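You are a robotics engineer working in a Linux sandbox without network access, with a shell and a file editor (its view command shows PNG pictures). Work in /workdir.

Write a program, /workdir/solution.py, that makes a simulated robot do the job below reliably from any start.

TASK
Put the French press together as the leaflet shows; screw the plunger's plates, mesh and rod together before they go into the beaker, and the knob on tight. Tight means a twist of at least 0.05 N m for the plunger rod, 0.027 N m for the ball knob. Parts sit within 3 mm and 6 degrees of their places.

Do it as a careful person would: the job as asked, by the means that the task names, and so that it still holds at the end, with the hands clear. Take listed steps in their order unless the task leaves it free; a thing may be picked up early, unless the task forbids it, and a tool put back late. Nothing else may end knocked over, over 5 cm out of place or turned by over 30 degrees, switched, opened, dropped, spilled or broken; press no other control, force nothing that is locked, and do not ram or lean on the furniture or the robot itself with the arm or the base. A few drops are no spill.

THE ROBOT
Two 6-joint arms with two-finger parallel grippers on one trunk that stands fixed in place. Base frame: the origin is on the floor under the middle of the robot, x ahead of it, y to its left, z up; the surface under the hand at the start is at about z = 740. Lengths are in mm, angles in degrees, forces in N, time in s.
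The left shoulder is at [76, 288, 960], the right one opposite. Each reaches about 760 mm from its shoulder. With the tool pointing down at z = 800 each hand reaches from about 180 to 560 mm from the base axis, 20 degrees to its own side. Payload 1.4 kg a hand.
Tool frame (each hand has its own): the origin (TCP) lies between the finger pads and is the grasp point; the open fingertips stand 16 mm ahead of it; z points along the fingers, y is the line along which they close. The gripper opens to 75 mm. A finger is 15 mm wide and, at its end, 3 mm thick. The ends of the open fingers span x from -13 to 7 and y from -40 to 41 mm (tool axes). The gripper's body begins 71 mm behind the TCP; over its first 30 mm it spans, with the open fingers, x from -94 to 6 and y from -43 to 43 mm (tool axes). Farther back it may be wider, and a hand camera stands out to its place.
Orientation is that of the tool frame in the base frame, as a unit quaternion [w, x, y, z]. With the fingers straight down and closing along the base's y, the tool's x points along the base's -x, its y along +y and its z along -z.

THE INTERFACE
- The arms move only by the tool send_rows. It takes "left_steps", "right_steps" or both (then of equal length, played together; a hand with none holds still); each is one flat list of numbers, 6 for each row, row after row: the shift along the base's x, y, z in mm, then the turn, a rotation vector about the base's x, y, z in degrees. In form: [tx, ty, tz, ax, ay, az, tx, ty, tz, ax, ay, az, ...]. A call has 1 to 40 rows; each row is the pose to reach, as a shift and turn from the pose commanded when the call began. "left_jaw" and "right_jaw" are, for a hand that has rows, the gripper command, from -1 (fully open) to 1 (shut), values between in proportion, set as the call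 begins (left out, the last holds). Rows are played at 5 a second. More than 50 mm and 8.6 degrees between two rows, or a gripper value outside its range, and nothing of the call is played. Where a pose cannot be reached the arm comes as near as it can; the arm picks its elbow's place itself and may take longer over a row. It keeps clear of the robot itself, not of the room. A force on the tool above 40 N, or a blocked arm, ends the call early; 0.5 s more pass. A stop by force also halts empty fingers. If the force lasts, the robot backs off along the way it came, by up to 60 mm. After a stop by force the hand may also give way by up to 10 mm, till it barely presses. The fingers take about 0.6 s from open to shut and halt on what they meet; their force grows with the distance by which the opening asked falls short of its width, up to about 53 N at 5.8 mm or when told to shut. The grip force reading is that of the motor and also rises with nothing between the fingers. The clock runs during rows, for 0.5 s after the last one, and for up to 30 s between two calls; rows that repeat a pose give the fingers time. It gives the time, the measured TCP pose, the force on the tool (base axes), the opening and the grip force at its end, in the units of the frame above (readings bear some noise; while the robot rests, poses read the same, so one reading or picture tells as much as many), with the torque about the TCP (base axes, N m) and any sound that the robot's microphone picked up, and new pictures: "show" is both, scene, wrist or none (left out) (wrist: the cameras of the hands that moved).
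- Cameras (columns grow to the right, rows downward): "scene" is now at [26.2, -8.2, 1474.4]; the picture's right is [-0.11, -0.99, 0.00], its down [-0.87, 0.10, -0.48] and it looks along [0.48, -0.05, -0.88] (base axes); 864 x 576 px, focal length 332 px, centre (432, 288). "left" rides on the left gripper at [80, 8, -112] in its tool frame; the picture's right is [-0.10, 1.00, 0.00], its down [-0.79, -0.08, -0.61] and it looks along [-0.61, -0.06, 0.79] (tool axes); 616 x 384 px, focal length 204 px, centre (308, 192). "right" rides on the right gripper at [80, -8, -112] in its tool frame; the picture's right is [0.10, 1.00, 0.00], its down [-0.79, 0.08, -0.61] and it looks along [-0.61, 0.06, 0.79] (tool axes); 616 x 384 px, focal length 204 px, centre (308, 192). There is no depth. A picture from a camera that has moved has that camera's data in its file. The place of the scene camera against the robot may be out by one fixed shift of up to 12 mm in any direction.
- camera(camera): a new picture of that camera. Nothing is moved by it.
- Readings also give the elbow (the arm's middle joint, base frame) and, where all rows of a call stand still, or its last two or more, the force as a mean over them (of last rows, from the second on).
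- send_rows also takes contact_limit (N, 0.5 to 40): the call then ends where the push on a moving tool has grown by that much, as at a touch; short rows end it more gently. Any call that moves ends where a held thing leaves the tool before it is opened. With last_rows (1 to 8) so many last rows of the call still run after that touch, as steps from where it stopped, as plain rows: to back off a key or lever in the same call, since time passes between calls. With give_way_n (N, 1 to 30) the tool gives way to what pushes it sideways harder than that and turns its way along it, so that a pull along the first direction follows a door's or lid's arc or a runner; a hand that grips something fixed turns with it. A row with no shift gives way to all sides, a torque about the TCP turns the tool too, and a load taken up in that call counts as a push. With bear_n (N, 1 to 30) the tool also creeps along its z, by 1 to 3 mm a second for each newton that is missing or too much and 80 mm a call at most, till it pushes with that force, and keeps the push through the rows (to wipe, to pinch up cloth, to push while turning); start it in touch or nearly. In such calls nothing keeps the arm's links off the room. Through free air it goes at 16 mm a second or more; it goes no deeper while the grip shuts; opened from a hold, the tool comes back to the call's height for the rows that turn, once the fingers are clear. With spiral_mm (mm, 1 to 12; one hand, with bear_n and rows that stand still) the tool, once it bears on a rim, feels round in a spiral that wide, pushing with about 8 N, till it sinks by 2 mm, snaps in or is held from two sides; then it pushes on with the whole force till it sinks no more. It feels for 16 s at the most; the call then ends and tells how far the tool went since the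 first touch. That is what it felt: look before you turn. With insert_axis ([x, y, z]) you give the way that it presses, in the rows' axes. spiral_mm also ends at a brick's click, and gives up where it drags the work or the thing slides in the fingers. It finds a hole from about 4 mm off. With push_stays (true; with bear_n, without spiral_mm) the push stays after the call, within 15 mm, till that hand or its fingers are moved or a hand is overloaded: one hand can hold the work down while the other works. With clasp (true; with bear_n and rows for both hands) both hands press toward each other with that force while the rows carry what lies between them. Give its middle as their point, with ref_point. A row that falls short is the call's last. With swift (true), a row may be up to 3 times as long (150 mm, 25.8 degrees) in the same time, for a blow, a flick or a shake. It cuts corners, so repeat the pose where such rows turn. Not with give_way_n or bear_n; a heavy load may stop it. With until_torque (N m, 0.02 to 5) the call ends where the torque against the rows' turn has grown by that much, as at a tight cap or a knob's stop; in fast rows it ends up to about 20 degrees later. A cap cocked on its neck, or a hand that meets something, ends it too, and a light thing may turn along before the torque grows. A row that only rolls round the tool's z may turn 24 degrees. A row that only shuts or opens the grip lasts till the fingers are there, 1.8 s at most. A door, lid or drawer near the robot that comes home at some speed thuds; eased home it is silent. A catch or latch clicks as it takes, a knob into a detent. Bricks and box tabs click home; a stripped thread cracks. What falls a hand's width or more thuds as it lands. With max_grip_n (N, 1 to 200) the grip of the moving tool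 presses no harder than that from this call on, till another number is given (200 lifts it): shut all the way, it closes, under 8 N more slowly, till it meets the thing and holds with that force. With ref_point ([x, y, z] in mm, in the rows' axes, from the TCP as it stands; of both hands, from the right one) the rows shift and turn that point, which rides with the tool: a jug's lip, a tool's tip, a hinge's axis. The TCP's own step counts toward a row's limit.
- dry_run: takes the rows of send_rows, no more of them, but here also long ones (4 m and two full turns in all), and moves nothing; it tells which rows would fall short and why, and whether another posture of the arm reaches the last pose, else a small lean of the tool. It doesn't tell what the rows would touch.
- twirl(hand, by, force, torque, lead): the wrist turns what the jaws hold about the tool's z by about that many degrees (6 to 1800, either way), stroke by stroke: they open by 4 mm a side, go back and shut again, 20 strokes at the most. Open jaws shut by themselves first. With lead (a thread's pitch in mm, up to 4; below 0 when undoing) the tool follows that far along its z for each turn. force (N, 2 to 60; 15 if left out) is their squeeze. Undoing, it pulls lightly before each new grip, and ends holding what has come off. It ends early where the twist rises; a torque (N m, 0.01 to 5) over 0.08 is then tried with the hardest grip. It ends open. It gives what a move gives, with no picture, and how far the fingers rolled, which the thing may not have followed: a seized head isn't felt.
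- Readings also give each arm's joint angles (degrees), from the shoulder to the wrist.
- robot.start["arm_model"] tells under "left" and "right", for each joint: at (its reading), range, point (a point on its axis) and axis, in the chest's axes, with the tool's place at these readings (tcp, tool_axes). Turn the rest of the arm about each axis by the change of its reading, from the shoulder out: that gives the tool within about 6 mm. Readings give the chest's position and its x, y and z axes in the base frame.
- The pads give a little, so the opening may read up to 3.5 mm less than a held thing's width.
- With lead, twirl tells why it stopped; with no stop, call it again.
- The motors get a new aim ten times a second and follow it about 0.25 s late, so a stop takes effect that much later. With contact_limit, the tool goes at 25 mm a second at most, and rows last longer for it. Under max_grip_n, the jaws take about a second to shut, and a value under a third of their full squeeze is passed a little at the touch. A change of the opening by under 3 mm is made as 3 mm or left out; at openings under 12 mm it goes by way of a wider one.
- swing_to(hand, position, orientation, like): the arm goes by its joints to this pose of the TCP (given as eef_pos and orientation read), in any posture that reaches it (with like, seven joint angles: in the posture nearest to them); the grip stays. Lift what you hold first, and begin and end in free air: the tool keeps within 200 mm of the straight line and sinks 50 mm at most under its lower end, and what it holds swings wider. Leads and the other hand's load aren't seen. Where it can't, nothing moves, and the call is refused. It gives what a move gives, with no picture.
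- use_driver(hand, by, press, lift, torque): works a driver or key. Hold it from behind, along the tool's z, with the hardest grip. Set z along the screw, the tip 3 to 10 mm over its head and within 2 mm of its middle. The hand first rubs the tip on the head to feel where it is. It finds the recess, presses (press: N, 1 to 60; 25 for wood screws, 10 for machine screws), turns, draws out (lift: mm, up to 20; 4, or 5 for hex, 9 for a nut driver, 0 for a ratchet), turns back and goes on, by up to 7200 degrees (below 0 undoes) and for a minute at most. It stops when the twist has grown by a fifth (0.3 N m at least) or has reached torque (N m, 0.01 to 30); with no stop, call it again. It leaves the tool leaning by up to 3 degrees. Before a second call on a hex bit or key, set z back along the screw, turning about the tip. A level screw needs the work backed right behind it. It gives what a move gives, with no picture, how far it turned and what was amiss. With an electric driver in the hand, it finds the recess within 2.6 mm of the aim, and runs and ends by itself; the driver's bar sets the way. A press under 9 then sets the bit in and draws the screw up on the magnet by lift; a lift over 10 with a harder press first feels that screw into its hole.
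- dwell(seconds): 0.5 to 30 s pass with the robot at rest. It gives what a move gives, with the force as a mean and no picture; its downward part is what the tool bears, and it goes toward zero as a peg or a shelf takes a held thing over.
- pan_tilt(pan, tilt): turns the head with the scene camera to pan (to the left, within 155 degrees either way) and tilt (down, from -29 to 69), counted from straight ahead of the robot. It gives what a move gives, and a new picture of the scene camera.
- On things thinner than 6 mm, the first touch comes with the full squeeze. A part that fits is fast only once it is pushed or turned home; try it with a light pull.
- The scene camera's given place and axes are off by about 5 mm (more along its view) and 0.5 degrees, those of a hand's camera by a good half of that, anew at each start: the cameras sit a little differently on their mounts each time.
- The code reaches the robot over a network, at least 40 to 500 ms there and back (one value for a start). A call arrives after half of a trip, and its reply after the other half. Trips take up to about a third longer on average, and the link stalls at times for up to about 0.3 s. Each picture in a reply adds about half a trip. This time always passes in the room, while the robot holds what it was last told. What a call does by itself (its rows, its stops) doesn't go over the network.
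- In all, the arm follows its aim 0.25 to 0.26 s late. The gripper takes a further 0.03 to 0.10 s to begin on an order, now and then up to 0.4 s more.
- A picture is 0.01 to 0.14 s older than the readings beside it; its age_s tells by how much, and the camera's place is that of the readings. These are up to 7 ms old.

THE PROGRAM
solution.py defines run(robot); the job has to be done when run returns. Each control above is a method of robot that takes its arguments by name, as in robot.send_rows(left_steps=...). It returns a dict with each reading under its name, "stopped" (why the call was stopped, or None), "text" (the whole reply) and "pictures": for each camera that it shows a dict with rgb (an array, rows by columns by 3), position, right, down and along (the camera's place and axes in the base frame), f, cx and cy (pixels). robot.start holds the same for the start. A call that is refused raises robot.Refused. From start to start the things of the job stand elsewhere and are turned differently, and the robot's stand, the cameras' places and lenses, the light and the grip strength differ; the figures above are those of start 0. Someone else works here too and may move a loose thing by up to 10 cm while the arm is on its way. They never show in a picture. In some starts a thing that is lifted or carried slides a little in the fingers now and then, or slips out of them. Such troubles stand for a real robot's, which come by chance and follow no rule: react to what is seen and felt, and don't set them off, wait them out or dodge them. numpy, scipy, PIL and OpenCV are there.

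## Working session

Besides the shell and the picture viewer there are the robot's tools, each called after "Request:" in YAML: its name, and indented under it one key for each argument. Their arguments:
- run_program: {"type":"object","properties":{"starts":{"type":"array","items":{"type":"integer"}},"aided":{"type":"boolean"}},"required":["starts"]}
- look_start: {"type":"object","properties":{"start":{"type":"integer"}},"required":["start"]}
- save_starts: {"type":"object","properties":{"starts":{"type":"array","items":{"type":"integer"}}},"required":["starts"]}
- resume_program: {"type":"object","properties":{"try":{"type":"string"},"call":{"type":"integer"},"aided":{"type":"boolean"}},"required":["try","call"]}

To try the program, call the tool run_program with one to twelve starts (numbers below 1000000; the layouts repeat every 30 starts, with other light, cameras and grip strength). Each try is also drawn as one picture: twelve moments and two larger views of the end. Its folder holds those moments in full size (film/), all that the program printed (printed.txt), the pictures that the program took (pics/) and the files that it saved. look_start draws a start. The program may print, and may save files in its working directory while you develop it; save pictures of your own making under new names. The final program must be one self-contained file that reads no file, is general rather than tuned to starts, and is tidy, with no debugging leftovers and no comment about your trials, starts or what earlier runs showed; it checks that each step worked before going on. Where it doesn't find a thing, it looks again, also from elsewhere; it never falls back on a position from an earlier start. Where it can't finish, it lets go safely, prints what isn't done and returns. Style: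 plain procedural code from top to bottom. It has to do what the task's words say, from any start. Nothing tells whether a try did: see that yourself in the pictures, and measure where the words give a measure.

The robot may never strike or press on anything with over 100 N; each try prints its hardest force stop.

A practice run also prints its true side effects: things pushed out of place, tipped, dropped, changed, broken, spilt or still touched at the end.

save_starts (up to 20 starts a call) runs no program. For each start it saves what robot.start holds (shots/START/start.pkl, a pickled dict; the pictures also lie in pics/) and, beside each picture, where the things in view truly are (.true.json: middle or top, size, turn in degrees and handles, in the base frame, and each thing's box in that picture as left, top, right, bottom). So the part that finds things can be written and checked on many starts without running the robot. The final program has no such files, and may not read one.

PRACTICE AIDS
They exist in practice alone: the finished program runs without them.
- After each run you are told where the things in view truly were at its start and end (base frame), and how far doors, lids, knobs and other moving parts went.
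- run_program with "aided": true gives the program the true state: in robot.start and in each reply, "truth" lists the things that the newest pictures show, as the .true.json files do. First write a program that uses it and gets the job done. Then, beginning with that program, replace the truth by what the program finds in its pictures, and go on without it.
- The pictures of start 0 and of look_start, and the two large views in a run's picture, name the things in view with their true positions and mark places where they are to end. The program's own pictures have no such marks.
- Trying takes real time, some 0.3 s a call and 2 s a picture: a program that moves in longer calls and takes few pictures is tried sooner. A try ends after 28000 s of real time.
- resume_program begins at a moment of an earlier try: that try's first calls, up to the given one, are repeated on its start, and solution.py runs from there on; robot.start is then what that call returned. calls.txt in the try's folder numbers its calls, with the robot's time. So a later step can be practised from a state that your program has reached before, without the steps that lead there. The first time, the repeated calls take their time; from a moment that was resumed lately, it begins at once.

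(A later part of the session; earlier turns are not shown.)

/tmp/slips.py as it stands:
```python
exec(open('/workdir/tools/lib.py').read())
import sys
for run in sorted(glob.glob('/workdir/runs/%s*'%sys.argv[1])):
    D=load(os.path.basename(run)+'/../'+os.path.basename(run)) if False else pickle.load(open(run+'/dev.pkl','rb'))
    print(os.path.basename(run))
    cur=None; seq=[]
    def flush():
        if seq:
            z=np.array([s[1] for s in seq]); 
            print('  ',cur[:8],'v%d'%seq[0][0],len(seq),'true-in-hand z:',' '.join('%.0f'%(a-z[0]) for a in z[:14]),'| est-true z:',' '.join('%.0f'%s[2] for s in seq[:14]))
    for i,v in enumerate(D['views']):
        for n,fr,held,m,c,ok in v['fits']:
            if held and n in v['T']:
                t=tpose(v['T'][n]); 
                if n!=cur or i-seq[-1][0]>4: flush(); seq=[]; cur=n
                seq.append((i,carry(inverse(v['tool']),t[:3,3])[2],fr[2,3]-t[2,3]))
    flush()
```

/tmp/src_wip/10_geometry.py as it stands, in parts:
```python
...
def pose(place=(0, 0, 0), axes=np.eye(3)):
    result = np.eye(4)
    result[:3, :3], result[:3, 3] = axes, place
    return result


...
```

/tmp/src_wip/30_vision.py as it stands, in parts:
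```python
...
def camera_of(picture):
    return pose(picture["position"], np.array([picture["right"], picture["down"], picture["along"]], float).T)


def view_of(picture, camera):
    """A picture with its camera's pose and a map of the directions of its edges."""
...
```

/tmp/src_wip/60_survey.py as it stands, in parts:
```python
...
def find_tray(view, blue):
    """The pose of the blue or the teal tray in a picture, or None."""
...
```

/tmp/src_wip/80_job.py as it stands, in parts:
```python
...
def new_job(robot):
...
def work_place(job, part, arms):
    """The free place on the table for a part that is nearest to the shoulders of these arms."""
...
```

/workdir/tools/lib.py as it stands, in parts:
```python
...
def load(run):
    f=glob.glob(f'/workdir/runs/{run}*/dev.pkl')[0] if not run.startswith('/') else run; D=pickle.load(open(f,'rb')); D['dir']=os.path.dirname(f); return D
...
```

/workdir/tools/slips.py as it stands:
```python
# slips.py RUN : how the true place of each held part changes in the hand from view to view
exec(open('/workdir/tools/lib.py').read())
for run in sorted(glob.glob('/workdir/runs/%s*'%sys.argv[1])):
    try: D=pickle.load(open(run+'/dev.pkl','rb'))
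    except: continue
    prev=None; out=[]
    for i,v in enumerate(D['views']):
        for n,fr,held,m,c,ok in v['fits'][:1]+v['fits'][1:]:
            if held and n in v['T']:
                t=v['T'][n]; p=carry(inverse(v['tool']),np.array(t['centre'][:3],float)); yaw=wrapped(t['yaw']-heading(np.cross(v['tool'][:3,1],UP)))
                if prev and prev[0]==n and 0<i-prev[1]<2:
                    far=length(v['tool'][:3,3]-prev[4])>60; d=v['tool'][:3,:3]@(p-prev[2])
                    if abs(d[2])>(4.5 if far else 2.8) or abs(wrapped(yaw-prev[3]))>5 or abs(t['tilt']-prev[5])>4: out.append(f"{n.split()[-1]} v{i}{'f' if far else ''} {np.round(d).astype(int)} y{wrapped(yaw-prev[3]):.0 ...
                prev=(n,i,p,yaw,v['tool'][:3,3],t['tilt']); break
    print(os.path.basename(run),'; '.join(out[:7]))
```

```bash
cd /workdir && cat tools/hooks.py; cat exp/drops.py; cat tools/lib.py; cat tools/state.py; cat exp/e12.py
```

```text
# ================= DEV HOOKS =================
import pickle as _pk, time as _time, traceback as _tb, base64 as _b64, zlib as _zl, sys as _sys
np.set_printoptions(precision=1,suppress=True,linewidth=220)
_LOG=open('log.txt','w'); _D=dict(T={},views=[],calls=0,t=0,last={},snap={}); _JOB={}
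_NAMES={'frame':'copper frame','beaker':'glass beaker','mesh':'mesh disc','rod':'plunger rod','collar':'strainer collar','lid':'copper lid','knob':'ball knob'}
_SHAPES={'frame':FRAME,'fb':FRAME_WITH_BEAKER,'beaker':BEAKER,'bottom plate':PLATE,'mesh':MESH,'spring plate':SPRING,'rod':ROD,'sock':ROD_IN_SOCKET,'plunger':PLUNGER,'collar':COLLAR,'lid':LID,'knob':KNOB}
def log(*a): print(f"[{_D['calls']} {_D['t']:.0f}]",*[np.round(x,2) if isinstance(x,(float,np.floating)) else x for x in a],file=_LOG,flush=True)
class _P(_pk.Pickler):
    def persistent_id(s,o):
        if isinstance(o,_Wrap): return 'robot'
        if isinstance(o,dict):
            for n,sh in _SHAPES.items():
                if o is sh: return n
            if 'field' in o: return 'view'
def _snap():
    import io
    if _JOB:
        b=io.BytesIO(); _P(b).dump((_JOB['job'],_D['T'])); _D['snap'][_D['calls']]=_zl.compress(b.getvalue())
def restore(robot):
    import io
    class U(_pk.Unpickler):
        def persistent_load(s,i): return robot if i=='robot' else _SHAPES.get(i)
    job,T=U(io.BytesIO(_zl.decompress(_b64.b64decode(STATE)))).load(); _D['T']={**T,**_D['T']}; _JOB['job']=job; _D['calls']=STATE_CALL
    return job
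class _Wrap:
    def __init__(s,r): s._r=r; s.start=r.start; s.Refused=r.Refused; s._t(r.start)
    def _t(s,r):
        for t in r.get('truth') or []: _D['T'][t['name']]=t
        if 't' in r: _D['t']=r['t']; _D['last']=r
    def __getattr__(s,n):
        def f(**k):
            _snap(); r=getattr(s._r,n)(**k); _D['calls']+=1; s._t(r)
            ex=[l for l in r['text'].split('\n') if not l.startswith(('t:','left_','right_','chest','head pan','taken'))and 'joints allow' not in l]
            if ex or r.get('stopped'): log('   >>',n,r.get('stopped'),ex)
            return r
        return f
def truth(n):
    t=_D['T'].get(_NAMES.get(n,n))
    if not t: return ''
    c=np.array([*t['centre'][:2],t['foot_top_z'][0]],float)
    if n=='frame': c-=21*level(t['yaw'])
    return f"{c[0]:.0f} {c[1]:.0f} {c[2]:.0f} t{t.get('tilt')} y{t.get('yaw'):.0f}"
_hand_view=hand_view
def hand_view(arm,picture):
    v=_hand_view(arm,picture); v['id']=len(_D['views'])
    _D['views'].append(dict(picture={k:x for k,x in picture.items() if k!='rgb'},file='v%d.png'%v['id'],side=arm['side'],camera=v['camera'],tool=v['tool'],opening=v['opening'],joints=v['joints'],call=_D['calls'],T=dict(_D['T']),fits=[],open=_zl.compress(np.packbits(v['open'])),fingers={k:_zl.compress(np.packbits(m)) for k,m in v['fingers'].items()}))
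    cv2.imwrite('v%d.png'%v['id'],np.asarray(picture['rgb'])[...,::-1],[cv2.IMWRITE_PNG_COMPRESSION,1])
    return v
_calibrate=calibrate
def calibrate(arm,trays):
    trays,views=_calibrate(arm,trays)
    for v in views: _D['views'][v['id']].update(camera=v['camera'],tool=v['tool'])
    log('cal',arm['side'],arm['offsets'],arm['mount'][:3,3],len(views)); return trays,views
_run=run
def run(robot):
    t0=_time.time()
    try: _run(_Wrap(robot))
    except Exception: log(_tb.format_exc()); print(_tb.format_exc()[-200:])
    finally:
        log('real',_time.time()-t0,'cpu',_time.process_time()); _D.pop('last'); _pk.dump(_D,open('dev.pkl','wb'))
_fit=fit; _FITS=[]
def fit(*a,**k): r=_fit(*a,**k); _FITS.append(r); return r
_locate=locate
def locate(*a,**k): r=_locate(*a,**k); _FITS.append(r); return r
def _seen(fn,held):
    def f(view,part,*a,**k):
        _FITS.clear(); ok=fn(view,part,*a,**k); fr,m,n=max([f for f in _FITS if f[0] is part['pose'] or np.allclose(f[0],part['pose'])] or _FITS,key=lambda f:f[1])
        if 'id' in view: _D['views'][view['id']]['fits'].append((_NAMES.get(part['name'],part['name']),fr.copy(),held,m,n,bool(ok)))
        log('  v%s'%view.get('id'),'held' if held else 'stand',part['name'],fr[:3,3],'m',m,n,'' if ok else 'NO!',*(('in',part['in_hand'][:3,3],part['in_hand'][:2,2]*57.3,'lean',round(lean(fr[:3,2]),1),'op',view['opening']) if held else ('y',round(heading(fr[:2,0])),'dz',round(_fit(view,part['shape'],fr,[20,20,5,.05,.05,5],covering(part,*a[1:]))[0][2,3]-fr[2,3],1))),'|',truth(part['name']))
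        return ok
    return f
see_standing=_seen(see_standing,False); see_held=_seen(see_held,True)
_see_slide=see_slide
def see_slide(view,part,*a):
    b=part['in_hand']; _see_slide(view,part,*a)
    if part['in_hand'] is not b: log('  v%s SLIDE'%view.get('id'),part['name'],b[:3,3],part['in_hand'][:3,3],part['in_hand'][:2,2]*57.3)
_find=find
def find(job,part,views,*a,**k):
    _JOB['job']=job; ok=_find(job,part,views,*a,**k); log('find',part['name'],ok,[v['id'] for v in views],part['pose'][:3,3] if ok else '','|',truth(part['name'])); return ok
_send=send
def send(arm,*g,**k):
    r=_send(arm,*g,**k)
    if _D.get('verbose'): log('      mv',tool_pose(arm)[:3,3],'lag',(aim_pose(arm)-tool_pose(arm))[:3,3],'F',arm['force'],'op',arm['opening'],_D['last'][arm['side']+'_grasp_force'])
    return r
def _logged(name):
    fn=globals()[name]
    def f(*a,**k):
        try: r=fn(*a,**k)
        except Exception as e:
            if 'parts' in a[0] and len(a)==1: log('!!!',name,repr(e),_tb.format_exc().split('\n')[-7:-2] if not isinstance(e,Mishap) else '')
            raise
        if name=='best_stance': log(name,'pitch',round(lean(-r[0][:3,2])),'twist',round(r[1]-bearing(a[0],a[2])))
        elif name=='fit_arm': log(name,a[0]['offsets'],a[0]['stand'][:3,3],[t[:2,3] for t in r],[round(carry(true_chain(a[0],j)[0],FINGERTIP)[2],1) for j in a[0]['touches']])
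        elif name=='touch_table': log(name,carry(true_chain(a[0],a[0]['touches'][-1])[0],FINGERTIP))
        else: log(name.upper() if 'parts' in a[0] and len(a)==1 else name,*[x['name'] for x in a if isinstance(x,dict) and 'name' in x],'' if r is None or isinstance(r,dict) else r,rels() if name in ('grip_at','tighten','screw_rod','screw_knob') else '')
        return r
    globals()[name]=f
def rels():
    T=_D['T']; y=lambda n:T.get(n,{}).get('yaw',0)
    return f"r-b {wrapped(y('plunger rod')-y('bottom plate')):.0f} k-r {wrapped(y('ball knob')-y('plunger rod')):.0f} | {truth('rod')} | {truth('knob')}"
for _n in ['feel_down','take','best_stance','thread_on','let_go','grip_at','tighten','fit_arm','touch_table','sits','set_home','put_down','recover']+[s.__name__ for s,_ in STEPS]:
    if _n in globals(): _logged(_n)
STEPS=[(globals()[s.__name__],w) for s,w in STEPS]
_CUT=[None]
_plain_send=send
def send(arm,path,*a,**k):
    if _CUT[0] is not None and arm['load']:
        if len(path)>=_CUT[0]:
            _plain_send(arm,path[:max(1,_CUT[0])]); _CUT[0]=None
            log('DROP at',carry(tool_pose(arm),arm['load']['in_hand'][:3,3]))
            _plain_send(arm,[arm['aim']]*4,opening=min(75,arm['opening']+10))
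            raise Mishap('forced drop')
        _CUT[0]-=len(path)
    return _plain_send(arm,path,*a,**k)
def run(robot):
    job=new_job(robot); survey(job); fetch_frame(job)
    rng=np.random.default_rng(int(abs(robot.start['left_eef_pos'][0])*100))
    F=job['frame']; P=job['bottom plate']
    for name,side,guide,mouth,seat in [('beaker','right',F,98,10),('collar','right',F,186,118),('lid','right',F,186,136),('knob','right',F,186,176),('spring plate','left',P,30,12),('mesh','left',P,30,10),('rod','left',P,30,18)]:
        arm=job[side]; part=job[name]
        try:
            clear_away(job['left' if side=='right' else 'right'])
            _CUT[0]=int(rng.integers(5,{'left':18,'right':30}[side]))
            take(job,arm,part,spot(guide,mouth+15)); bring(job,arm,0,guide,mouth,seat)
            _CUT[0]=1; send(arm,[arm['aim']])
        except Mishap as e:
            _CUT[0]=None; arm['load']=None
            robot.dwell(seconds=2)
            for k in (0,1): 
                here=tool_pose(arm)[:3,3]; travel(arm,facing(arm,[*(here[:2]-[60*k,0]),985]),apart_from(job),opening=75,look=True)
            robot.camera(camera='scene')
            log('OUT',name,str(e)[:20],'|',truth(name))
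            part['pose']=None
    for a in ('left','right'): clear_away(job[a])
    robot.camera(camera='scene')
    for n in ['beaker','collar','lid','knob','spring plate','mesh','rod']: log('END',n,truth(n))
import glob,pickle,sys,os
for _f in sorted(glob.glob('/workdir/src/*.py')): exec(compile(open(_f).read(),_f,'exec'))
np.set_printoptions(precision=2,suppress=True,linewidth=200)
SH={'copper frame':FRAME,'glass beaker':BEAKER,'bottom plate':PLATE,'mesh disc':MESH,'spring plate':SPRING,'plunger rod':ROD,'strainer collar':COLLAR,'copper lid':LID,'ball knob':KNOB,'blue tray':TRAY,'teal tray':TRAY}
def tpose(t):
    c=np.array([*t['centre'][:2],t['foot_top_z'][0]],float)
    if t['name']=='copper frame': c-=21*level(t['yaw'])
    return pose(c,rotation(UP*t['yaw']))
def overlay(view,items,k=5,pad=10,size=None):
    "items: (shape,frame,others)"
    P=[]
    for it in items:
        pts,d=edges_of(it[0],it[1],view,it[2] if len(it)>2 else ())
        pl,px,n,seen=edge_lines(view,it[1],pts,d); P.append(px[seen])
    A=np.vstack(P)
    if len(A)==0: return np.zeros((20,20,3),np.uint8)
    lo=np.floor(A.min(0)-pad); hi=A.max(0)+pad
    if size: k=size/max(hi-lo)
    M=np.array([[1/k,0,lo[0]],[0,1/k,lo[1]]])
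    im=cv2.warpAffine(view['image'],M,tuple(((hi-lo)*k).astype(int)),flags=cv2.INTER_CUBIC|cv2.WARP_INVERSE_MAP)
    im=np.ascontiguousarray((255*(np.clip(im,0,255)/255)**.7).astype(np.uint8)[...,::-1])
    for px,c in zip(P,[(0,255,0),(0,0,255),(255,0,255),(0,255,255)]*3):
        for p in (px-lo)*k: cv2.circle(im,(int(p[0]*4),int(p[1]*4)),4,c,-1,cv2.LINE_AA,2)
    return np.ascontiguousarray(im[::-1,::-1])
def sheet(ims,W=1800):
    rows=[[]];w=0
    for i in ims:
        if w+i.shape[1]>W and rows[-1]: rows.append([]);w=0
        rows[-1].append(i);w+=i.shape[1]+2
    R=[np.hstack([cv2.copyMakeBorder(i,0,max(j.shape[0] for j in r)-i.shape[0]+2,0,2,0) for i in r]) for r in rows]
    return np.vstack([cv2.copyMakeBorder(r,0,0,0,max(j.shape[1] for j in R)-r.shape[1],0) for r in R])
def label(im,t): cv2.putText(im,t,(2,12),0,.42,(0,255,255),1,cv2.LINE_AA); return im
def load(run):
    f=glob.glob(f'/workdir/runs/{run}*/dev.pkl')[0] if not run.startswith('/') else run; D=pickle.load(open(f,'rb')); D['dir']=os.path.dirname(f); return D
def getview(D,i):
    import zlib
    e=D['views'][i]
    if 'rgb' not in e['picture']: e['picture']['rgb']=cv2.imread(f"{D['dir']}/{e['file']}")[...,::-1].copy()
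    v=view_of(e['picture'],e['camera']); un=lambda m:np.unpackbits(np.frombuffer(zlib.decompress(m),np.uint8) if isinstance(m,bytes) else m).reshape(384,616)>0
    v.update(tool=e['tool'],joints=e['joints'],opening=e['opening'],open=un(e['open']),fingers={k:un(m) for k,m in e['fingers'].items()},T=e['T'])
    return v
_C={}
def refviews(tag,side=None):
    for (s,i),(t,sd,tool,cam) in pickle.load(open('/workdir/tools/ref010.pkl','rb')).items():
        if t==tag and side in(None,sd):
            if s not in _C: _C[s]=load(f'010_start{s}')
            v=getview(_C[s],i); v['tool']=tool; v['camera']=cam; v['T']=_C[s]['T']; v['s']=s; v['i']=i
            yield v
def crop(view,shape,frame,size=290,pad=8):
    pts,d=edges_of(shape,frame,view); A=project(view,carry(frame,pts)); lo=np.floor(A.min(0)-pad); hi=A.max(0)+pad; k=size/max(hi-lo)
    im=cv2.warpAffine(view['image'],np.array([[1/k,0,lo[0]],[0,1/k,lo[1]]]),tuple(((hi-lo)*k).astype(int)),flags=cv2.INTER_CUBIC|cv2.WARP_INVERSE_MAP)
    return np.ascontiguousarray((255*(np.clip(im,0,255)/255)**.7).astype(np.uint8)[::-1,::-1,::-1])
import pickle,glob,sys,base64
D=pickle.load(open(glob.glob(f'/workdir/runs/{sys.argv[1]}*/dev.pkl')[0],'rb'))
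open('/workdir/exp/state.py','w').write('STATE=%r\nSTATE_CALL=%s\n'%(base64.b64encode(D['snap'][int(sys.argv[2])]),sys.argv[-1]))
def run(robot):
    job=restore(robot); arm,knob,lid=job['right'],job['knob'],job['lid']
    take_reading(arm,robot.start); _D['verbose']=True
    for push in (3,6,8,11):
        log('=== push',push)
        run_down(arm,knob,lid,40,knob['turns']+1.5,15,push)
```

```bash
cd /workdir && for r in 031 032 033 034 035 036 037 038 039; do python3 tools/slips.py $r 2>/dev/null | awk 'NF>1' | cut -c1-230; done; grep -l "left the tool" runs/*/log.txt
```

```text
031_start100 frame v27f [ 1 -2 -6] y-2 t2>3; rod v94f [-2  4  0] y1 t1>6; rod v95 [0 0 0] y0 t6>0
031_start101 rod v104f [-1  1 -1] y1 t1>6; collar v116f [ -2  -1 -10] y-4 t1>3; lid v129f [-1 -2 -4] y-5 t1>7; lid v130 [ 0 -1 -1] y-0 t7>1; knob v140f [ 0  0 -3] y-1 t1>8; knob v141 [ 0  0 -1] y-0 t8>2
031_start90 collar v108f [-2  1 -1] y-0 t1>6; collar v109f [2 0 0] y-0 t6>1; lid v117f [-2  0  1] y2 t1>6; lid v118 [ 0  0 -1] y1 t6>1; knob v129f [-2 -1  1] y0 t1>6; knob v130 [ 0 -1 -1] y-0 t6>0
031_start92 collar v112f [0 1 0] y0 t1>6; collar v113f [-1  0  0] y-0 t6>0; knob v139f [0 0 0] y-1 t1>6; knob v140 [ 0  0 -1] y1 t6>1
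031_start93 lid v117f [ 4  0 -1] y-1 t1>6; lid v118 [ 0 -1 -1] y-0 t6>1; knob v129f [ 2  1 -1] y-0 t0>6; knob v130 [ 0 -1 -1] y-0 t6>0
031_start94 plate v59 [0 0 0] y12 t1>1; knob v131f [-2  0  0] y0 t1>6; knob v132 [-1  0 -1] y-0 t6>0
031_start95 frame v27f [  1  -2 -13] y1 t4>2; rod v100f [  6  -6 -23] y-1 t1>6
031_start97 beaker v34f [-1  2 -2] y5 t1>6; beaker v35 [0 0 0] y0 t6>1; rod v102 [  5  -1 -27] y-1 t0>2; rod v103f [ 9 -3  0] y-4 t2>10
031_start98 collar v124f [-1  3  0] y0 t1>6; collar v125f [1 0 0] y-0 t6>1
031_start99 collar v114f [1 0 1] y1 t1>6; collar v115f [ 0  0 -1] y-0 t6>0; lid v123f [1 0 0] y0 t0>6; lid v124 [0 0 0] y-0 t6>0; knob v132f [ 0  0 -1] y-0 t0>6; knob v133 [1 1 0] y-0 t6>0
032_start102 collar v101f [-2  3 -2] y9 t1>3; knob v122f [-4  3  0] y-1 t0>6; knob v123 [ 0  0 -1] y1 t6>0
032_start103 collar v139f [-1  1 -1] y0 t1>6; collar v140f [ 0 -1  0] y-0 t6>1; lid v149f [0 1 0] y0 t0>6; lid v150 [ 0  0 -1] y-0 t6>1; knob v162f [0 1 0] y0 t1>6; knob v163 [0 0 0] y-0 t6>0
032_start104 collar v106f [-2  1 -2] y-0 t1>6; collar v107f [1 0 1] y0 t6>1
032_start105 frame v26 [ -4   3 -17] y-9 t1>5
032_start106 rod v97f [ 0 -1  0] y-0 t1>6; rod v98 [-1  1  0] y0 t6>0; rod v129f [ 2 -1  2] y0 t1>6
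032_start107 lid v123f [ 1 -1 -1] y1 t0>6; lid v124 [0 1 0] y-0 t6>0
032_start108 collar v104f [-1  0  0] y0 t1>6; collar v105f [ 0 -1  0] y0 t6>0
032_start48 collar v111f [0 1 0] y-3 t0>6; collar v112f [0 0 0] y1 t6>1
032_start97 collar v109f [-1  2  0] y0 t1>7; collar v110f [ 0 -1  0] y-0 t7>0; lid v118f [0 1 0] y-0 t0>5; lid v119 [-1  0  0] y-0 t5>0; knob v130f [-1  2  0] y-2 t1>7
033_start95 disc v42 [ 1  0 -1] y-1 t1>8
034_start103 collar v109f [-1  0 -1] y0 t1>6; collar v110f [ 1 -1 -1] y0 t6>0
034_start106 rod v64f [ 0 -1 -1] y-0 t1>6; rod v65 [-1  1  0] y0 t6>1
034_start109 beaker v40f [-12 -11  10] y-5 t1>35; beaker v43 [ 1  1 -3] y-1 t39>35; rod v207 [-1 -1  0] y-0 t2>8; rod v208 [-2  0 -1] y-1 t8>3; rod v219 [ 0  0 -1] y0 t2>8
034_start110 rod v68 [ 1 -2 -8] y-3 t0>0; knob v133f [ 1  3 -1] y1 t1>6; knob v134 [0 0 0] y-0 t6>0
034_start111 beaker v34f [-1 -1  0] y0 t1>6; beaker v35 [-1  0  1] y-0 t6>1
034_start112 beaker v34f [0 1 0] y-0 t0>6; beaker v35 [0 1 0] y-0 t6>0; collar v109 [ 0 -1 -4] y1 t0>1; collar v110f [ 1  1 -1] y-1 t1>6; collar v111f [1 0 0] y0 t6>1
034_start113 lid v126f [ 1 -1 -1] y-1 t1>6; lid v127 [1 0 0] y1 t6>1
034_start114 collar v109f [-1  1 -1] y-10 t3>0
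034_start115 collar v113f [-3 -2  0] y1 t0>6; collar v114f [0 1 0] y-0 t6>1
036_start112 beaker v34f [ 2  0 -1] y-1 t1>6; beaker v35 [0 1 0] y1 t6>1; rod v114f [-4  2  0] y-0 t1>6; rod v115 [0 0 0] y0 t6>1; collar v126f [ 1  0 -1] y-1 t0>6; collar v127f [1 0 0] y1 t6>0; lid v136f [ 1  1 -1] y-1 t0>5
036_start119 disc v98f [-2 -3  0] y12 t1>1; rod v157 [ -1   0 -22] y2 t0>1; rod v158f [ 2 -3 -1] y-0 t1>8; rod v159 [1 0 0] y0 t8>3; knob v206f [-1 -2 -1] y-2 t1>8; knob v207 [0 1 0] y0 t8>2
036_start120 beaker v34f [-1 -1  0] y0 t1>8; beaker v35 [0 0 0] y0 t8>1; lid v125f [0 0 0] y-1 t1>6; lid v126 [0 0 0] y0 t6>0; knob v137f [-1 -1  0] y-0 t1>6; knob v138 [0 0 0] y-0 t6>1
036_start121 collar v111f [0 0 1] y-0 t1>6; collar v112f [0 0 0] y-0 t6>0
036_start122 beaker v34f [-1  1  0] y0 t1>6; beaker v35 [0 1 0] y0 t6>1; lid v133f [-1  4  1] y-1 t0>5; lid v134 [0 0 0] y1 t5>0
036_start123 beaker v34f [ 0  1 -1] y-1 t1>6; beaker v35 [-1  0  0] y1 t6>1; lid v115f [-1  0 -1] y-0 t0>6; lid v116 [ 0  0 -1] y-0 t6>1; knob v127f [-1  0 -1] y-0 t1>6; knob v128 [0 0 0] y1 t6>1
036_start124 disc v47 [ 1 -1  0] y0 t0>7; lid v122 [-1  1  0] y-0 t5>0; knob v131f [ 0 -1  0] y0 t1>6; knob v132 [ 1  0 -1] y-0 t6>1
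036_start127 beaker v35 [ 0 -1 -1] y-0 t5>0; collar v110f [ 0 -1  0] y1 t1>6; collar v111f [-1  0  0] y-0 t6>0; lid v122f [-1 -1  0] y-1 t0>6; lid v123 [ 0  0 -1] y1 t6>1
036_start128 collar v120f [0 1 0] y5 t3>1; lid v128f [1 0 0] y-0 t0>5; lid v129 [-1  0 -1] y1 t5>0; knob v138f [1 1 0] y0 t1>10; knob v139 [-1  0  0] y0 t10>4
036_start131 beaker v34f [-2 -2 -5] y0 t1>1; plate v55f [5 1 1] y-7 t1>1; rod v102f [ 1 -2  0] y-0 t0>5; collar v146f [ 0  2 -7] y-0 t1>0; lid v155f [-3 -4 -4] y-0 t1>6; lid v156 [ 0 -1 -1] y0 t6>0
037_start132 beaker v34f [-2  3 -1] y0 t1>6; beaker v35 [ 0  0 -1] y-0 t6>1; knob v137f [-3  2 -1] y-0 t1>6; knob v138 [ 0 -1  0] y1 t6>1
037_start133 collar v113f [ 2  0 -1] y1 t1>6; collar v114f [-2  1  0] y0 t6>0; lid v122f [ 2 -1  0] y-0 t1>6; lid v123 [ 0  1 -1] y-0 t6>0
037_start134 lid v127f [0 0 0] y-0 t1>6; lid v128 [0 1 0] y0 t6>1
037_start136 frame v26 [  5  -2 -17] y-4 t2>3
037_start137 lid v118f [ 0  0 -1] y-2 t0>5; lid v119 [-1  1  0] y-0 t5>0
037_start138 collar v115f [-1  1  1] y0 t1>6; collar v116f [0 0 1] y0 t6>0
037_start139 rod v82 [-4  1 -3] y-0 t3>0; rod v174f [-4 -4 -8] y-1 t1>0
037_start140 disc v43 [ 4  2 -1] y16 t1>3; lid v166f [2 4 0] y0 t1>6; lid v167 [0 0 0] y0 t6>1; lid v168 [0 2 0] y-7 t1>1; knob v175f [2 2 0] y1 t1>10; knob v176 [0 0 0] y-1 t10>3
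037_start148 lid v122f [ 2  1 -2] y0 t1>6; lid v123 [-1  0  0] y5 t6>0
037_start154 lid v124f [ 0  0 -1] y1 t1>6; lid v125 [0 0 0] y-0 t6>0; knob v133f [0 0 0] y-0 t1>9; knob v134 [0 0 0] y0 t9>3
037_start161 beaker v34f [-1 -5 -5] y0 t0>1; rod v63f [ 0 -3  0] y-1 t0>5; rod v64 [0 1 0] y1 t5>0; collar v109f [ 0 -2 -6] y-0 t1>0; lid v121f [ 2 -2 -4] y0 t1>9; lid v122 [-1  0  0] y0 t9>0
038_start139 lid v117f [ 1  2 -1] y-0 t1>6; lid v118 [0 0 0] y-0 t6>0
038_start141 beaker v34f [ 0 -1  0] y-0 t1>8; beaker v35 [0 0 0] y1 t8>0; lid v118f [1 1 1] y-0 t0>6; lid v119 [-1  0  0] y-0 t6>0; knob v127f [ 1  0 -1] y-0 t1>6; knob v128 [-1 -1  0] y-0 t6>1
038_start142 collar v109f [4 2 0] y-0 t0>6; collar v110f [-1  0  0] y-0 t6>0; lid v119f [ 5  3 -2] y-0 t0>5; lid v120 [0 1 0] y1 t5>0; knob v131f [ 6  3 -2] y-0 t0>6; knob v132 [-1  0  1] y1 t6>0
038_start143 lid v118 [0 1 0] y-0 t5>0
038_start144 plate v54f [ 1 -3  0] y-7 t1>1; knob v129f [ 0 -1 -1] y-2 t1>6; knob v130 [0 0 0] y-0 t6>1
038_start145 rod v190 [-1  0  0] y0 t1>6; rod v191 [1 0 1] y-0 t6>1; rod v279 [-1 -1  0] y0 t0>5
038_start146 collar v109f [ 0  1 -1] y0 t5>0
038_start147 beaker v35 [1 0 0] y-0 t5>0; collar v111f [-1  0  2] y1 t1>6; collar v112f [-1 -1 -1] y0 t6>1; lid v120f [-1 -3  1] y0 t0>6; lid v121 [0 1 0] y-0 t6>0
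038_start149 lid v122f [ 0 -2 -1] y-8 t0>3; knob v134f [-1  0 -1] y0 t0>6; knob v135 [ 0  0 -1] y-0 t6>0
038_start150 beaker v34f [-2  2  1] y0 t1>6; beaker v35 [1 0 1] y-0 t6>0; plate v54f [2 0 1] y5 t1>1; collar v110f [-1  1  1] y0 t1>6; collar v111f [0 1 1] y-0 t6>0; lid v120f [-3  2  1] y0 t0>6; lid v121 [ 0  0 -1] y-0 t6>0
038_start151 collar v124f [-2  0  1] y-0 t1>6; collar v125f [0 1 0] y-0 t6>0
038_start152 frame v27f [-2 -2 -7] y1 t4>5; collar v114f [ 1 -1 -2] y-7 t0>5; knob v136f [ 0 -1  0] y-1 t1>6; knob v137 [ 1  0 -1] y-0 t6>0
039_start153 beaker v34f [ 0 -1  1] y-1 t1>6; beaker v35 [-1  0  0] y-0 t6>0; lid v123f [ 1  2 -1] y-1 t0>6; lid v124 [1 0 0] y1 t6>0
039_start157 beaker v34f [-2  2 -1] y-1 t1>6; beaker v35 [0 0 0] y1 t6>1
039_start158 lid v119 [-1  0  1] y-0 t5>0; knob v127f [3 1 1] y1 t1>6; knob v128 [0 0 0] y-0 t6>1
039_start159 collar v111f [0 3 0] y-0 t1>6; collar v112f [0 0 0] y-0 t6>1; lid v123f [1 2 0] y-1 t1>6; lid v124 [0 1 1] y-0 t6>0
039_start160 rod v99 [ -1   0 -27] y-8 t0>1; collar v112f [-2 -2 -5] y-1 t0>3
039_start162 beaker v34f [-5  2 -1] y0 t1>6; beaker v35 [ 0  0 -1] y-0 t6>1; knob v130f [-5  1 -1] y-1 t0>6; knob v131 [ 0  0 -1] y-0 t6>1
039_start163 lid v127f [-1  3  0] y-1 t1>6; lid v128 [ 0  0 -1] y1 t6>1; knob v138f [0 2 1] y0 t1>6; knob v139 [ 0  0 -1] y-0 t6>1
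039_start164 collar v109f [-2  1 -2] y1 t1>6; collar v110f [1 0 1] y0 t6>1; lid v120 [ 1  1 -1] y-10 t3>1
runs/009_start25/log.txt
runs/029_start77/log.txt
runs/029_start81/log.txt
runs/030_start76/log.txt
runs/032_start81/log.txt
runs/038_start145/log.txt
runs/039_start166/log.txt
```

```bash
cd /workdir && cat tools/mont.py; ls runs/040_start174/pics | grep png | tail -32 | tr '\n' ' '
```

```text
import sys,cv2,numpy as np
# mont.py out scale cols [crop x0,y0,x1,y1|-] files...
out,sc,cols,crop=sys.argv[1],float(sys.argv[2]),int(sys.argv[3]),sys.argv[4]
ims=[]
for f in sys.argv[5:]:
    im=cv2.imread(f)
    if crop!='-':
        x0,y0,x1,y1=map(int,crop.split(',')); im=im[y0:y1,x0:x1]
    im=cv2.resize(im,None,fx=sc,fy=sc,interpolation=cv2.INTER_CUBIC if sc>1 else cv2.INTER_AREA)
    cv2.putText(im,f.split('/')[-1][:-4],(3,14),0,0.5,(0,255,255),1)
    ims.append(im)
H=max(i.shape[0] for i in ims);W=max(i.shape[1] for i in ims)
ims=[cv2.copyMakeBorder(i,0,H-i.shape[0],0,W-i.shape[1],0) for i in ims]
while len(ims)%cols: ims.append(np.zeros_like(ims[0]))
cv2.imwrite(out,np.vstack([np.hstack(ims[i:i+cols]) for i in range(0,len(ims),cols)]))
526_right.png 527_right.png 532_right.png 533_right.png 535_right.png 536_right.png 541_right.png 543_right.png 544_right.png 545_right.png 546_right.png 547_right.png 548_right.png 551_right.png 552_right.png 553_right.png 554_right.png 555_right.png 556_right.png 563_right.png 565_right.png 566_right.png 567_right.png 568_right.png 569_right.png 570_right.png 577_right.png 579_right.png 580_right.png 581_right.png 582_right.png 583_right.png 
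```

```bash
cd /workdir && P=runs/040_start174/pics; python3 tools/mont.py view/a.png 0.75 3 - $P/532_right.png $P/533_right.png $P/535_right.png $P/536_right.png $P/541_right.png $P/543_right.png $P/544_right.png $P/545_right.png $P/546_right.png $P/547_right.png $P/548_right.png $P/551_right.png; sed -n 470,510p runs/040_start174/calls.txt | tr '\n' ';'
```

```text
470 821.2 s send_rows;471 822.1 s send_rows;472 823.1 s send_rows;473 824.1 s send_rows;474 825.1 s send_rows;475 826.1 s send_rows;476 827.4 s send_rows;477 830.0 s send_rows;478 834.6 s send_rows;479 836.2 s send_rows;480 837.8 s send_rows;481 838.8 s send_rows;482 839.8 s send_rows;483 840.7 s send_rows;484 840.8 s camera;485 843.0 s send_rows;486 844.7 s send_rows;487 846.1 s send_rows;488 849.3 s send_rows;489 850.6 s send_rows;490 851.8 s send_rows;491 852.9 s send_rows;492 854.5 s send_rows;493 857.4 s send_rows;494 860.0 s send_rows;495 863.4 s send_rows;496 870.6 s send_rows;497 879.7 s send_rows;498 898.2 s send_rows;499 919.8 s send_rows;500 921.4 s send_rows;501 924.4 s send_rows;502 927.1 s send_rows;503 930.4 s send_rows;504 936.2 s send_rows;505 945.2 s send_rows;506 966.8 s send_rows;507 991.0 s send_rows;508 992.2 s send_rows;509 993.4 s send_rows;510 994.5 s send_rows;
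```

View /workdir/view/a.png

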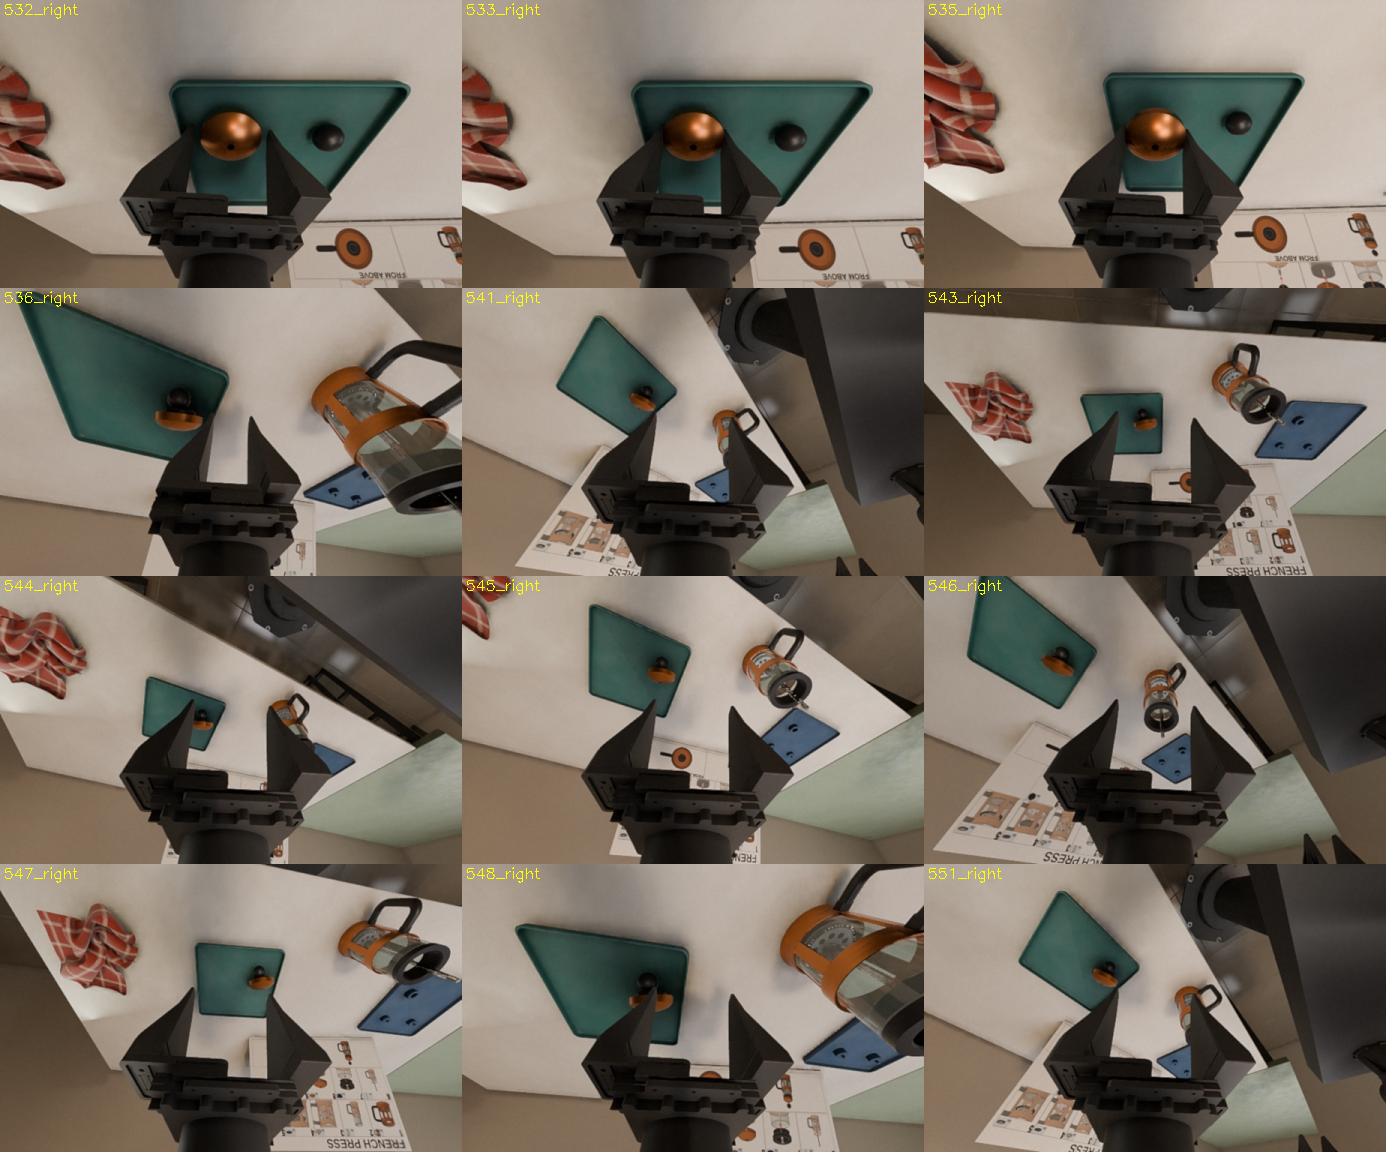

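```bash
cd /workdir && for r in 029_start48 029_start77 029_start81 032_start81 038_start145 039_start166; do echo "== $r"; grep -n -E "left the tool|slipped|!!!|find |RECOVER" runs/$r/log.txt | tail -n +10 | cut -c1-210 | head -9; done; grep -h "!!!" runs/03[1-9]*/log.txt | cut -c1-140 | sed 's/^\[[0-9 ]*\]//' | sort | uniq -c | sort -rn | head -30
```

```text
== 029_start48
== 029_start77
42:[89 209]    >> send_rows stopped in row 4 (right hand): the held thing left the tool; the commanded pose is now the measured one ['stopped in row 4 (right hand): the held thing left the tool; the commanded p
43:[89 209] !!! seat_beaker Mishap('the right arm was stopped: stopped in row 4 (right hand): the held thing left the tool; the commanded pose is now the measured one') 
44:[95 221] find beaker True [33, 34] [ 522.6 -305.4  744. ] | 523 -305 744 t0 y-101
45:[96 225] RECOVER False 
== 029_start81
232:[420 795]    >> send_rows stopped in row 6 (right hand): the held thing left the tool; the commanded pose is now the measured one ['heard: thud', 'stopped in row 6 (right hand): the held thing left the tool
233:[420 795] !!! seat_lid Mishap('the right arm was stopped: stopped in row 6 (right hand): the held thing left the tool; the commanded pose is now the measured one') 
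235:[425 804] RECOVER True 
238:[429 815] find knob True [118, 119] [ 362.6 -213.3  744. ] | 363 -214 740 t166 y49
250:[439 842] find lid False [126, 127]  | 618 -50 740 t180 y-132
251:[440 847] find lid False [126, 127, 128]  | 618 -50 740 t180 y-132
252:[441 854] find lid False [126, 127, 128, 129]  | 618 -50 740 t180 y-132
253:[442 863] find lid False [126, 127, 128, 129, 130]  | 618 -50 740 t180 y-132
254:[443 880] find lid False [126, 127, 128, 129, 130, 131]  | 618 -50 740 t180 y-132
== 032_start81
45:[85 200]    >> send_rows stopped in row 4 (right hand): the held thing left the tool; the commanded pose is now the measured one ['stopped in row 4 (right hand): the held thing left the tool; the commanded p
46:[85 200] !!! seat_beaker Mishap('the right arm was stopped: stopped in row 4 (right hand): the held thing left the tool; the commanded pose is now the measured one') 
47:[91 211] find beaker True [34, 35] [ 441.6 -344.8  744. ] | 442 -346 744 t0 y-85
48:[92 216] RECOVER False 
57:[102 233]    >> send_rows stopped in row 10 (right hand): the held thing left the tool; the commanded pose is now the measured one ['stopped in row 10 (right hand): the held thing left the tool; the commande
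58:[102 233] !!! seat_beaker Mishap('the right arm was stopped: stopped in row 10 (right hand): the held thing left the tool; the commanded pose is now the measured one') 
60:[108 243] find beaker False [41, 42]  | 423 -696 -9 t90 y101
61:[109 249] find beaker False [41, 42, 43]  | 423 -696 -9 t90 y101
62:[110 257] find beaker False [41, 42, 43, 44]  | 423 -696 -9 t90 y101
== 038_start145
382:[778 1200] !!! sink_plunger Mishap("the rod doesn't go onto the frame") 
383:[782 1205] RECOVER False 
580:[1204 1675] !!! sink_plunger Mishap("the rod doesn't go onto the frame") 
581:[1208 1680] RECOVER False 
716:[1501 2032]    >> send_rows stopped in row 4 (right hand): the held thing left the tool; the commanded pose is now the measured one ['stopped in row 4 (right hand): the held thing left the tool; the command
717:[1501 2032] !!! seat_lid Mishap('the right arm was stopped: stopped in row 4 (right hand): the held thing left the tool; the commanded pose is now the measured one') 
718:[1507 2044] find lid True [338, 339] [ 361.7 -329.8  744. ] | 365 -334 744 t0 y-88
719:[1508 2047] RECOVER False 
== 039_start166
231:[442 836] find lid True [114, 115] [ 516.5 -202.3  744. ] | 519 -201 744 t0 y-117
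240:[450 854]    >> send_rows stopped in row 6 (right hand): the held thing left the tool; the commanded pose is now the measured one ['stopped in row 6 (right hand): the held thing left the tool; the commanded
241:[450 854] !!! seat_lid Mishap('the right arm was stopped: stopped in row 6 (right hand): the held thing left the tool; the commanded pose is now the measured one') 
242:[456 864] find lid False [121, 122]  | 476 -144 764 t7 y-114
243:[457 867] find lid False [121, 122, 123]  | 476 -144 764 t7 y-114
244:[458 870] find lid False [121, 122, 123, 124]  | 476 -144 764 t7 y-114
245:[459 873] find lid False [121, 122, 123, 124, 125]  | 476 -144 764 t7 y-114
246:[460 885] find lid False [121, 122, 123, 124, 125, 126]  | 476 -144 764 t7 y-114
247:[460 885] !!! recover Mishap('the lid is not to be seen') 
      5  !!! set_rod Mishap("the rod doesn't meet its thread") 
      4  !!! sink_plunger Mishap("the left hand can't get at [305. -25. 771.]") 
      3  !!! sink_plunger Mishap("the rod doesn't go onto the frame") 
      3  !!! sink_plunger Mishap("the rod doesn't go home") 
      3  !!! seat_lid Mishap("the right hand can't get at [ 449. -115.  740.]") 
      3  !!! seat_collar Mishap("the right hand can't get at [245. -27. 740.]") 
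      3  !!! screw_knob Mishap("the right hand can't get at [299. -25. 917.]") 
      2  !!! survey Mishap('the beaker is not to be seen') 
      2  !!! seat_beaker Mishap('the beaker is not to be seen') 
      2  !!! screw_rod Mishap('the rod is not to be seen') 
      2  !!! screw_rod Mishap('the fingers missed the rod') 
      2  !!! screw_rod Mishap("the spring plate isn't seen under the hand") 
      1  !!! stack_spring_plate Mishap("the spring plate doesn't go onto the mesh") 
      1  !!! seat_lid Mishap('the right arm was stopped: stopped in row 6 (right hand): the held thing left the tool; the commanded pose is
      1  !!! seat_lid Mishap('the right arm was stopped: stopped in row 4 (right hand): the held thing left the tool; the commanded pose 
      1  !!! seat_collar Mishap("the collar doesn't sit in the beaker") 
      1  !!! seat_beaker Mishap('the right arm was stopped: stopped in row 4 (right hand): the held thing left the tool; the commanded pose 
      1  !!! seat_beaker Mishap('the right arm was stopped: stopped in row 10 (right hand): the held thing left the tool; the commanded pos
      1  !!! seat_beaker Mishap("the beaker doesn't go home") 
      1  !!! screw_knob Mishap("the knob doesn't get tight") 
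      1  !!! recover Mishap('the lid is not to be seen') 
      1  !!! recover Mishap('the beaker is not to be seen') 
      1  !!! fetch_frame Mishap('the frame has slipped out of the fingers') grep: runs/029_start48/log.txt: No such file or directory
```

```bash
cd /workdir && cat > /tmp/wp.py <<'E'
exec(open('/workdir/tools/lib.py').read())
for s in range(0,30,2):
    st=pickle.load(open(f'/workdir/shots/{s}/start.pkl','rb')) if os.path.exists(f'/workdir/shots/{s}/start.pkl') else None
    if st is None: continue
    p=st['pictures']['scene']; v=view_of(p,camera_of(p))
    class R: start=st
    job=new_job(R); job['scene']=v; job['trays']=[find_tray(v,b) for b in (0,1)]
    if any(t is None for t in job['trays']): continue
    pl=work_place(job,job['frame'],[job['left'],job['right']]); job['frame']['pose']=pose(pl)
    print(s,'teal',job['trays'][0][:2,3],'frame',pl[:2],'right',work_place(job,job['lid'],[job['right']])[:2],'left',work_place(job,job['lid'],[job['left']])[:2])
E
python3 /tmp/wp.py; grep -h -A0 -E "feel_down|set_home" runs/039_start16[0-4]/log.txt | grep -B2 "set_home collar" | head -20
```

```text
0 teal [ 414.32 -249.41] frame [302. -22.] right [ 302. -414.] left [356. 402.]
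2 teal [ 440.88 -295.21] frame [342. -24.] right [ 344. -466.] left [338. 308.]
6 teal [ 462.05 -253.15] frame [304. -22.] right [ 302. -238.] left [302. 300.]
8 teal [ 476.51 -309.13] frame [338. -24.] right [ 338. -230.] left [336. 300.]
10 teal [ 458.67 -244.35] frame [304. -22.] right [ 302. -274.] left [302. 376.]
14 teal [ 466.16 -195.26] frame [308. -22.] right [ 308. -302.] left [308. 176.]
16 teal [ 522.14 -199.89] frame [346. -24.] right [ 342. -300.] left [348. 300.]
18 teal [ 451.4  -301.39] frame [302. -22.] right [ 302. -212.] left [302. 340.]
20 teal [ 472.67 -265.96] frame [302. -22.] right [ 302. -300.] left [302. 300.]
22 teal [ 376.6  -350.72] frame [302. -22.] right [ 302. -200.] left [302. 474.]
24 teal [ 517.78 -260.62] frame [356. -24.] right [ 360. -304.] left [354. 362.]
26 teal [ 442.22 -294.94] frame [302. -22.] right [ 302. -438.] left [302. 350.]
28 teal [ 536.7  -231.58] frame [392. -26.] right [ 398. -382.] left [388. 408.]
[498 933] feel_down collar 30.44 
[504 939] feel_down collar 18.42 
[504 939] set_home collar  
--
[466 902] feel_down collar 29.29 
[472 908] feel_down collar 20.31 
[472 908] set_home collar  
--
[518 1080] feel_down collar 28.24 
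[524 1088] feel_down collar 19.12 
[524 1088] set_home collar  
--
[470 872] feel_down collar 28.76 
[476 878] feel_down collar 20.07 
[476 878] set_home collar  
```

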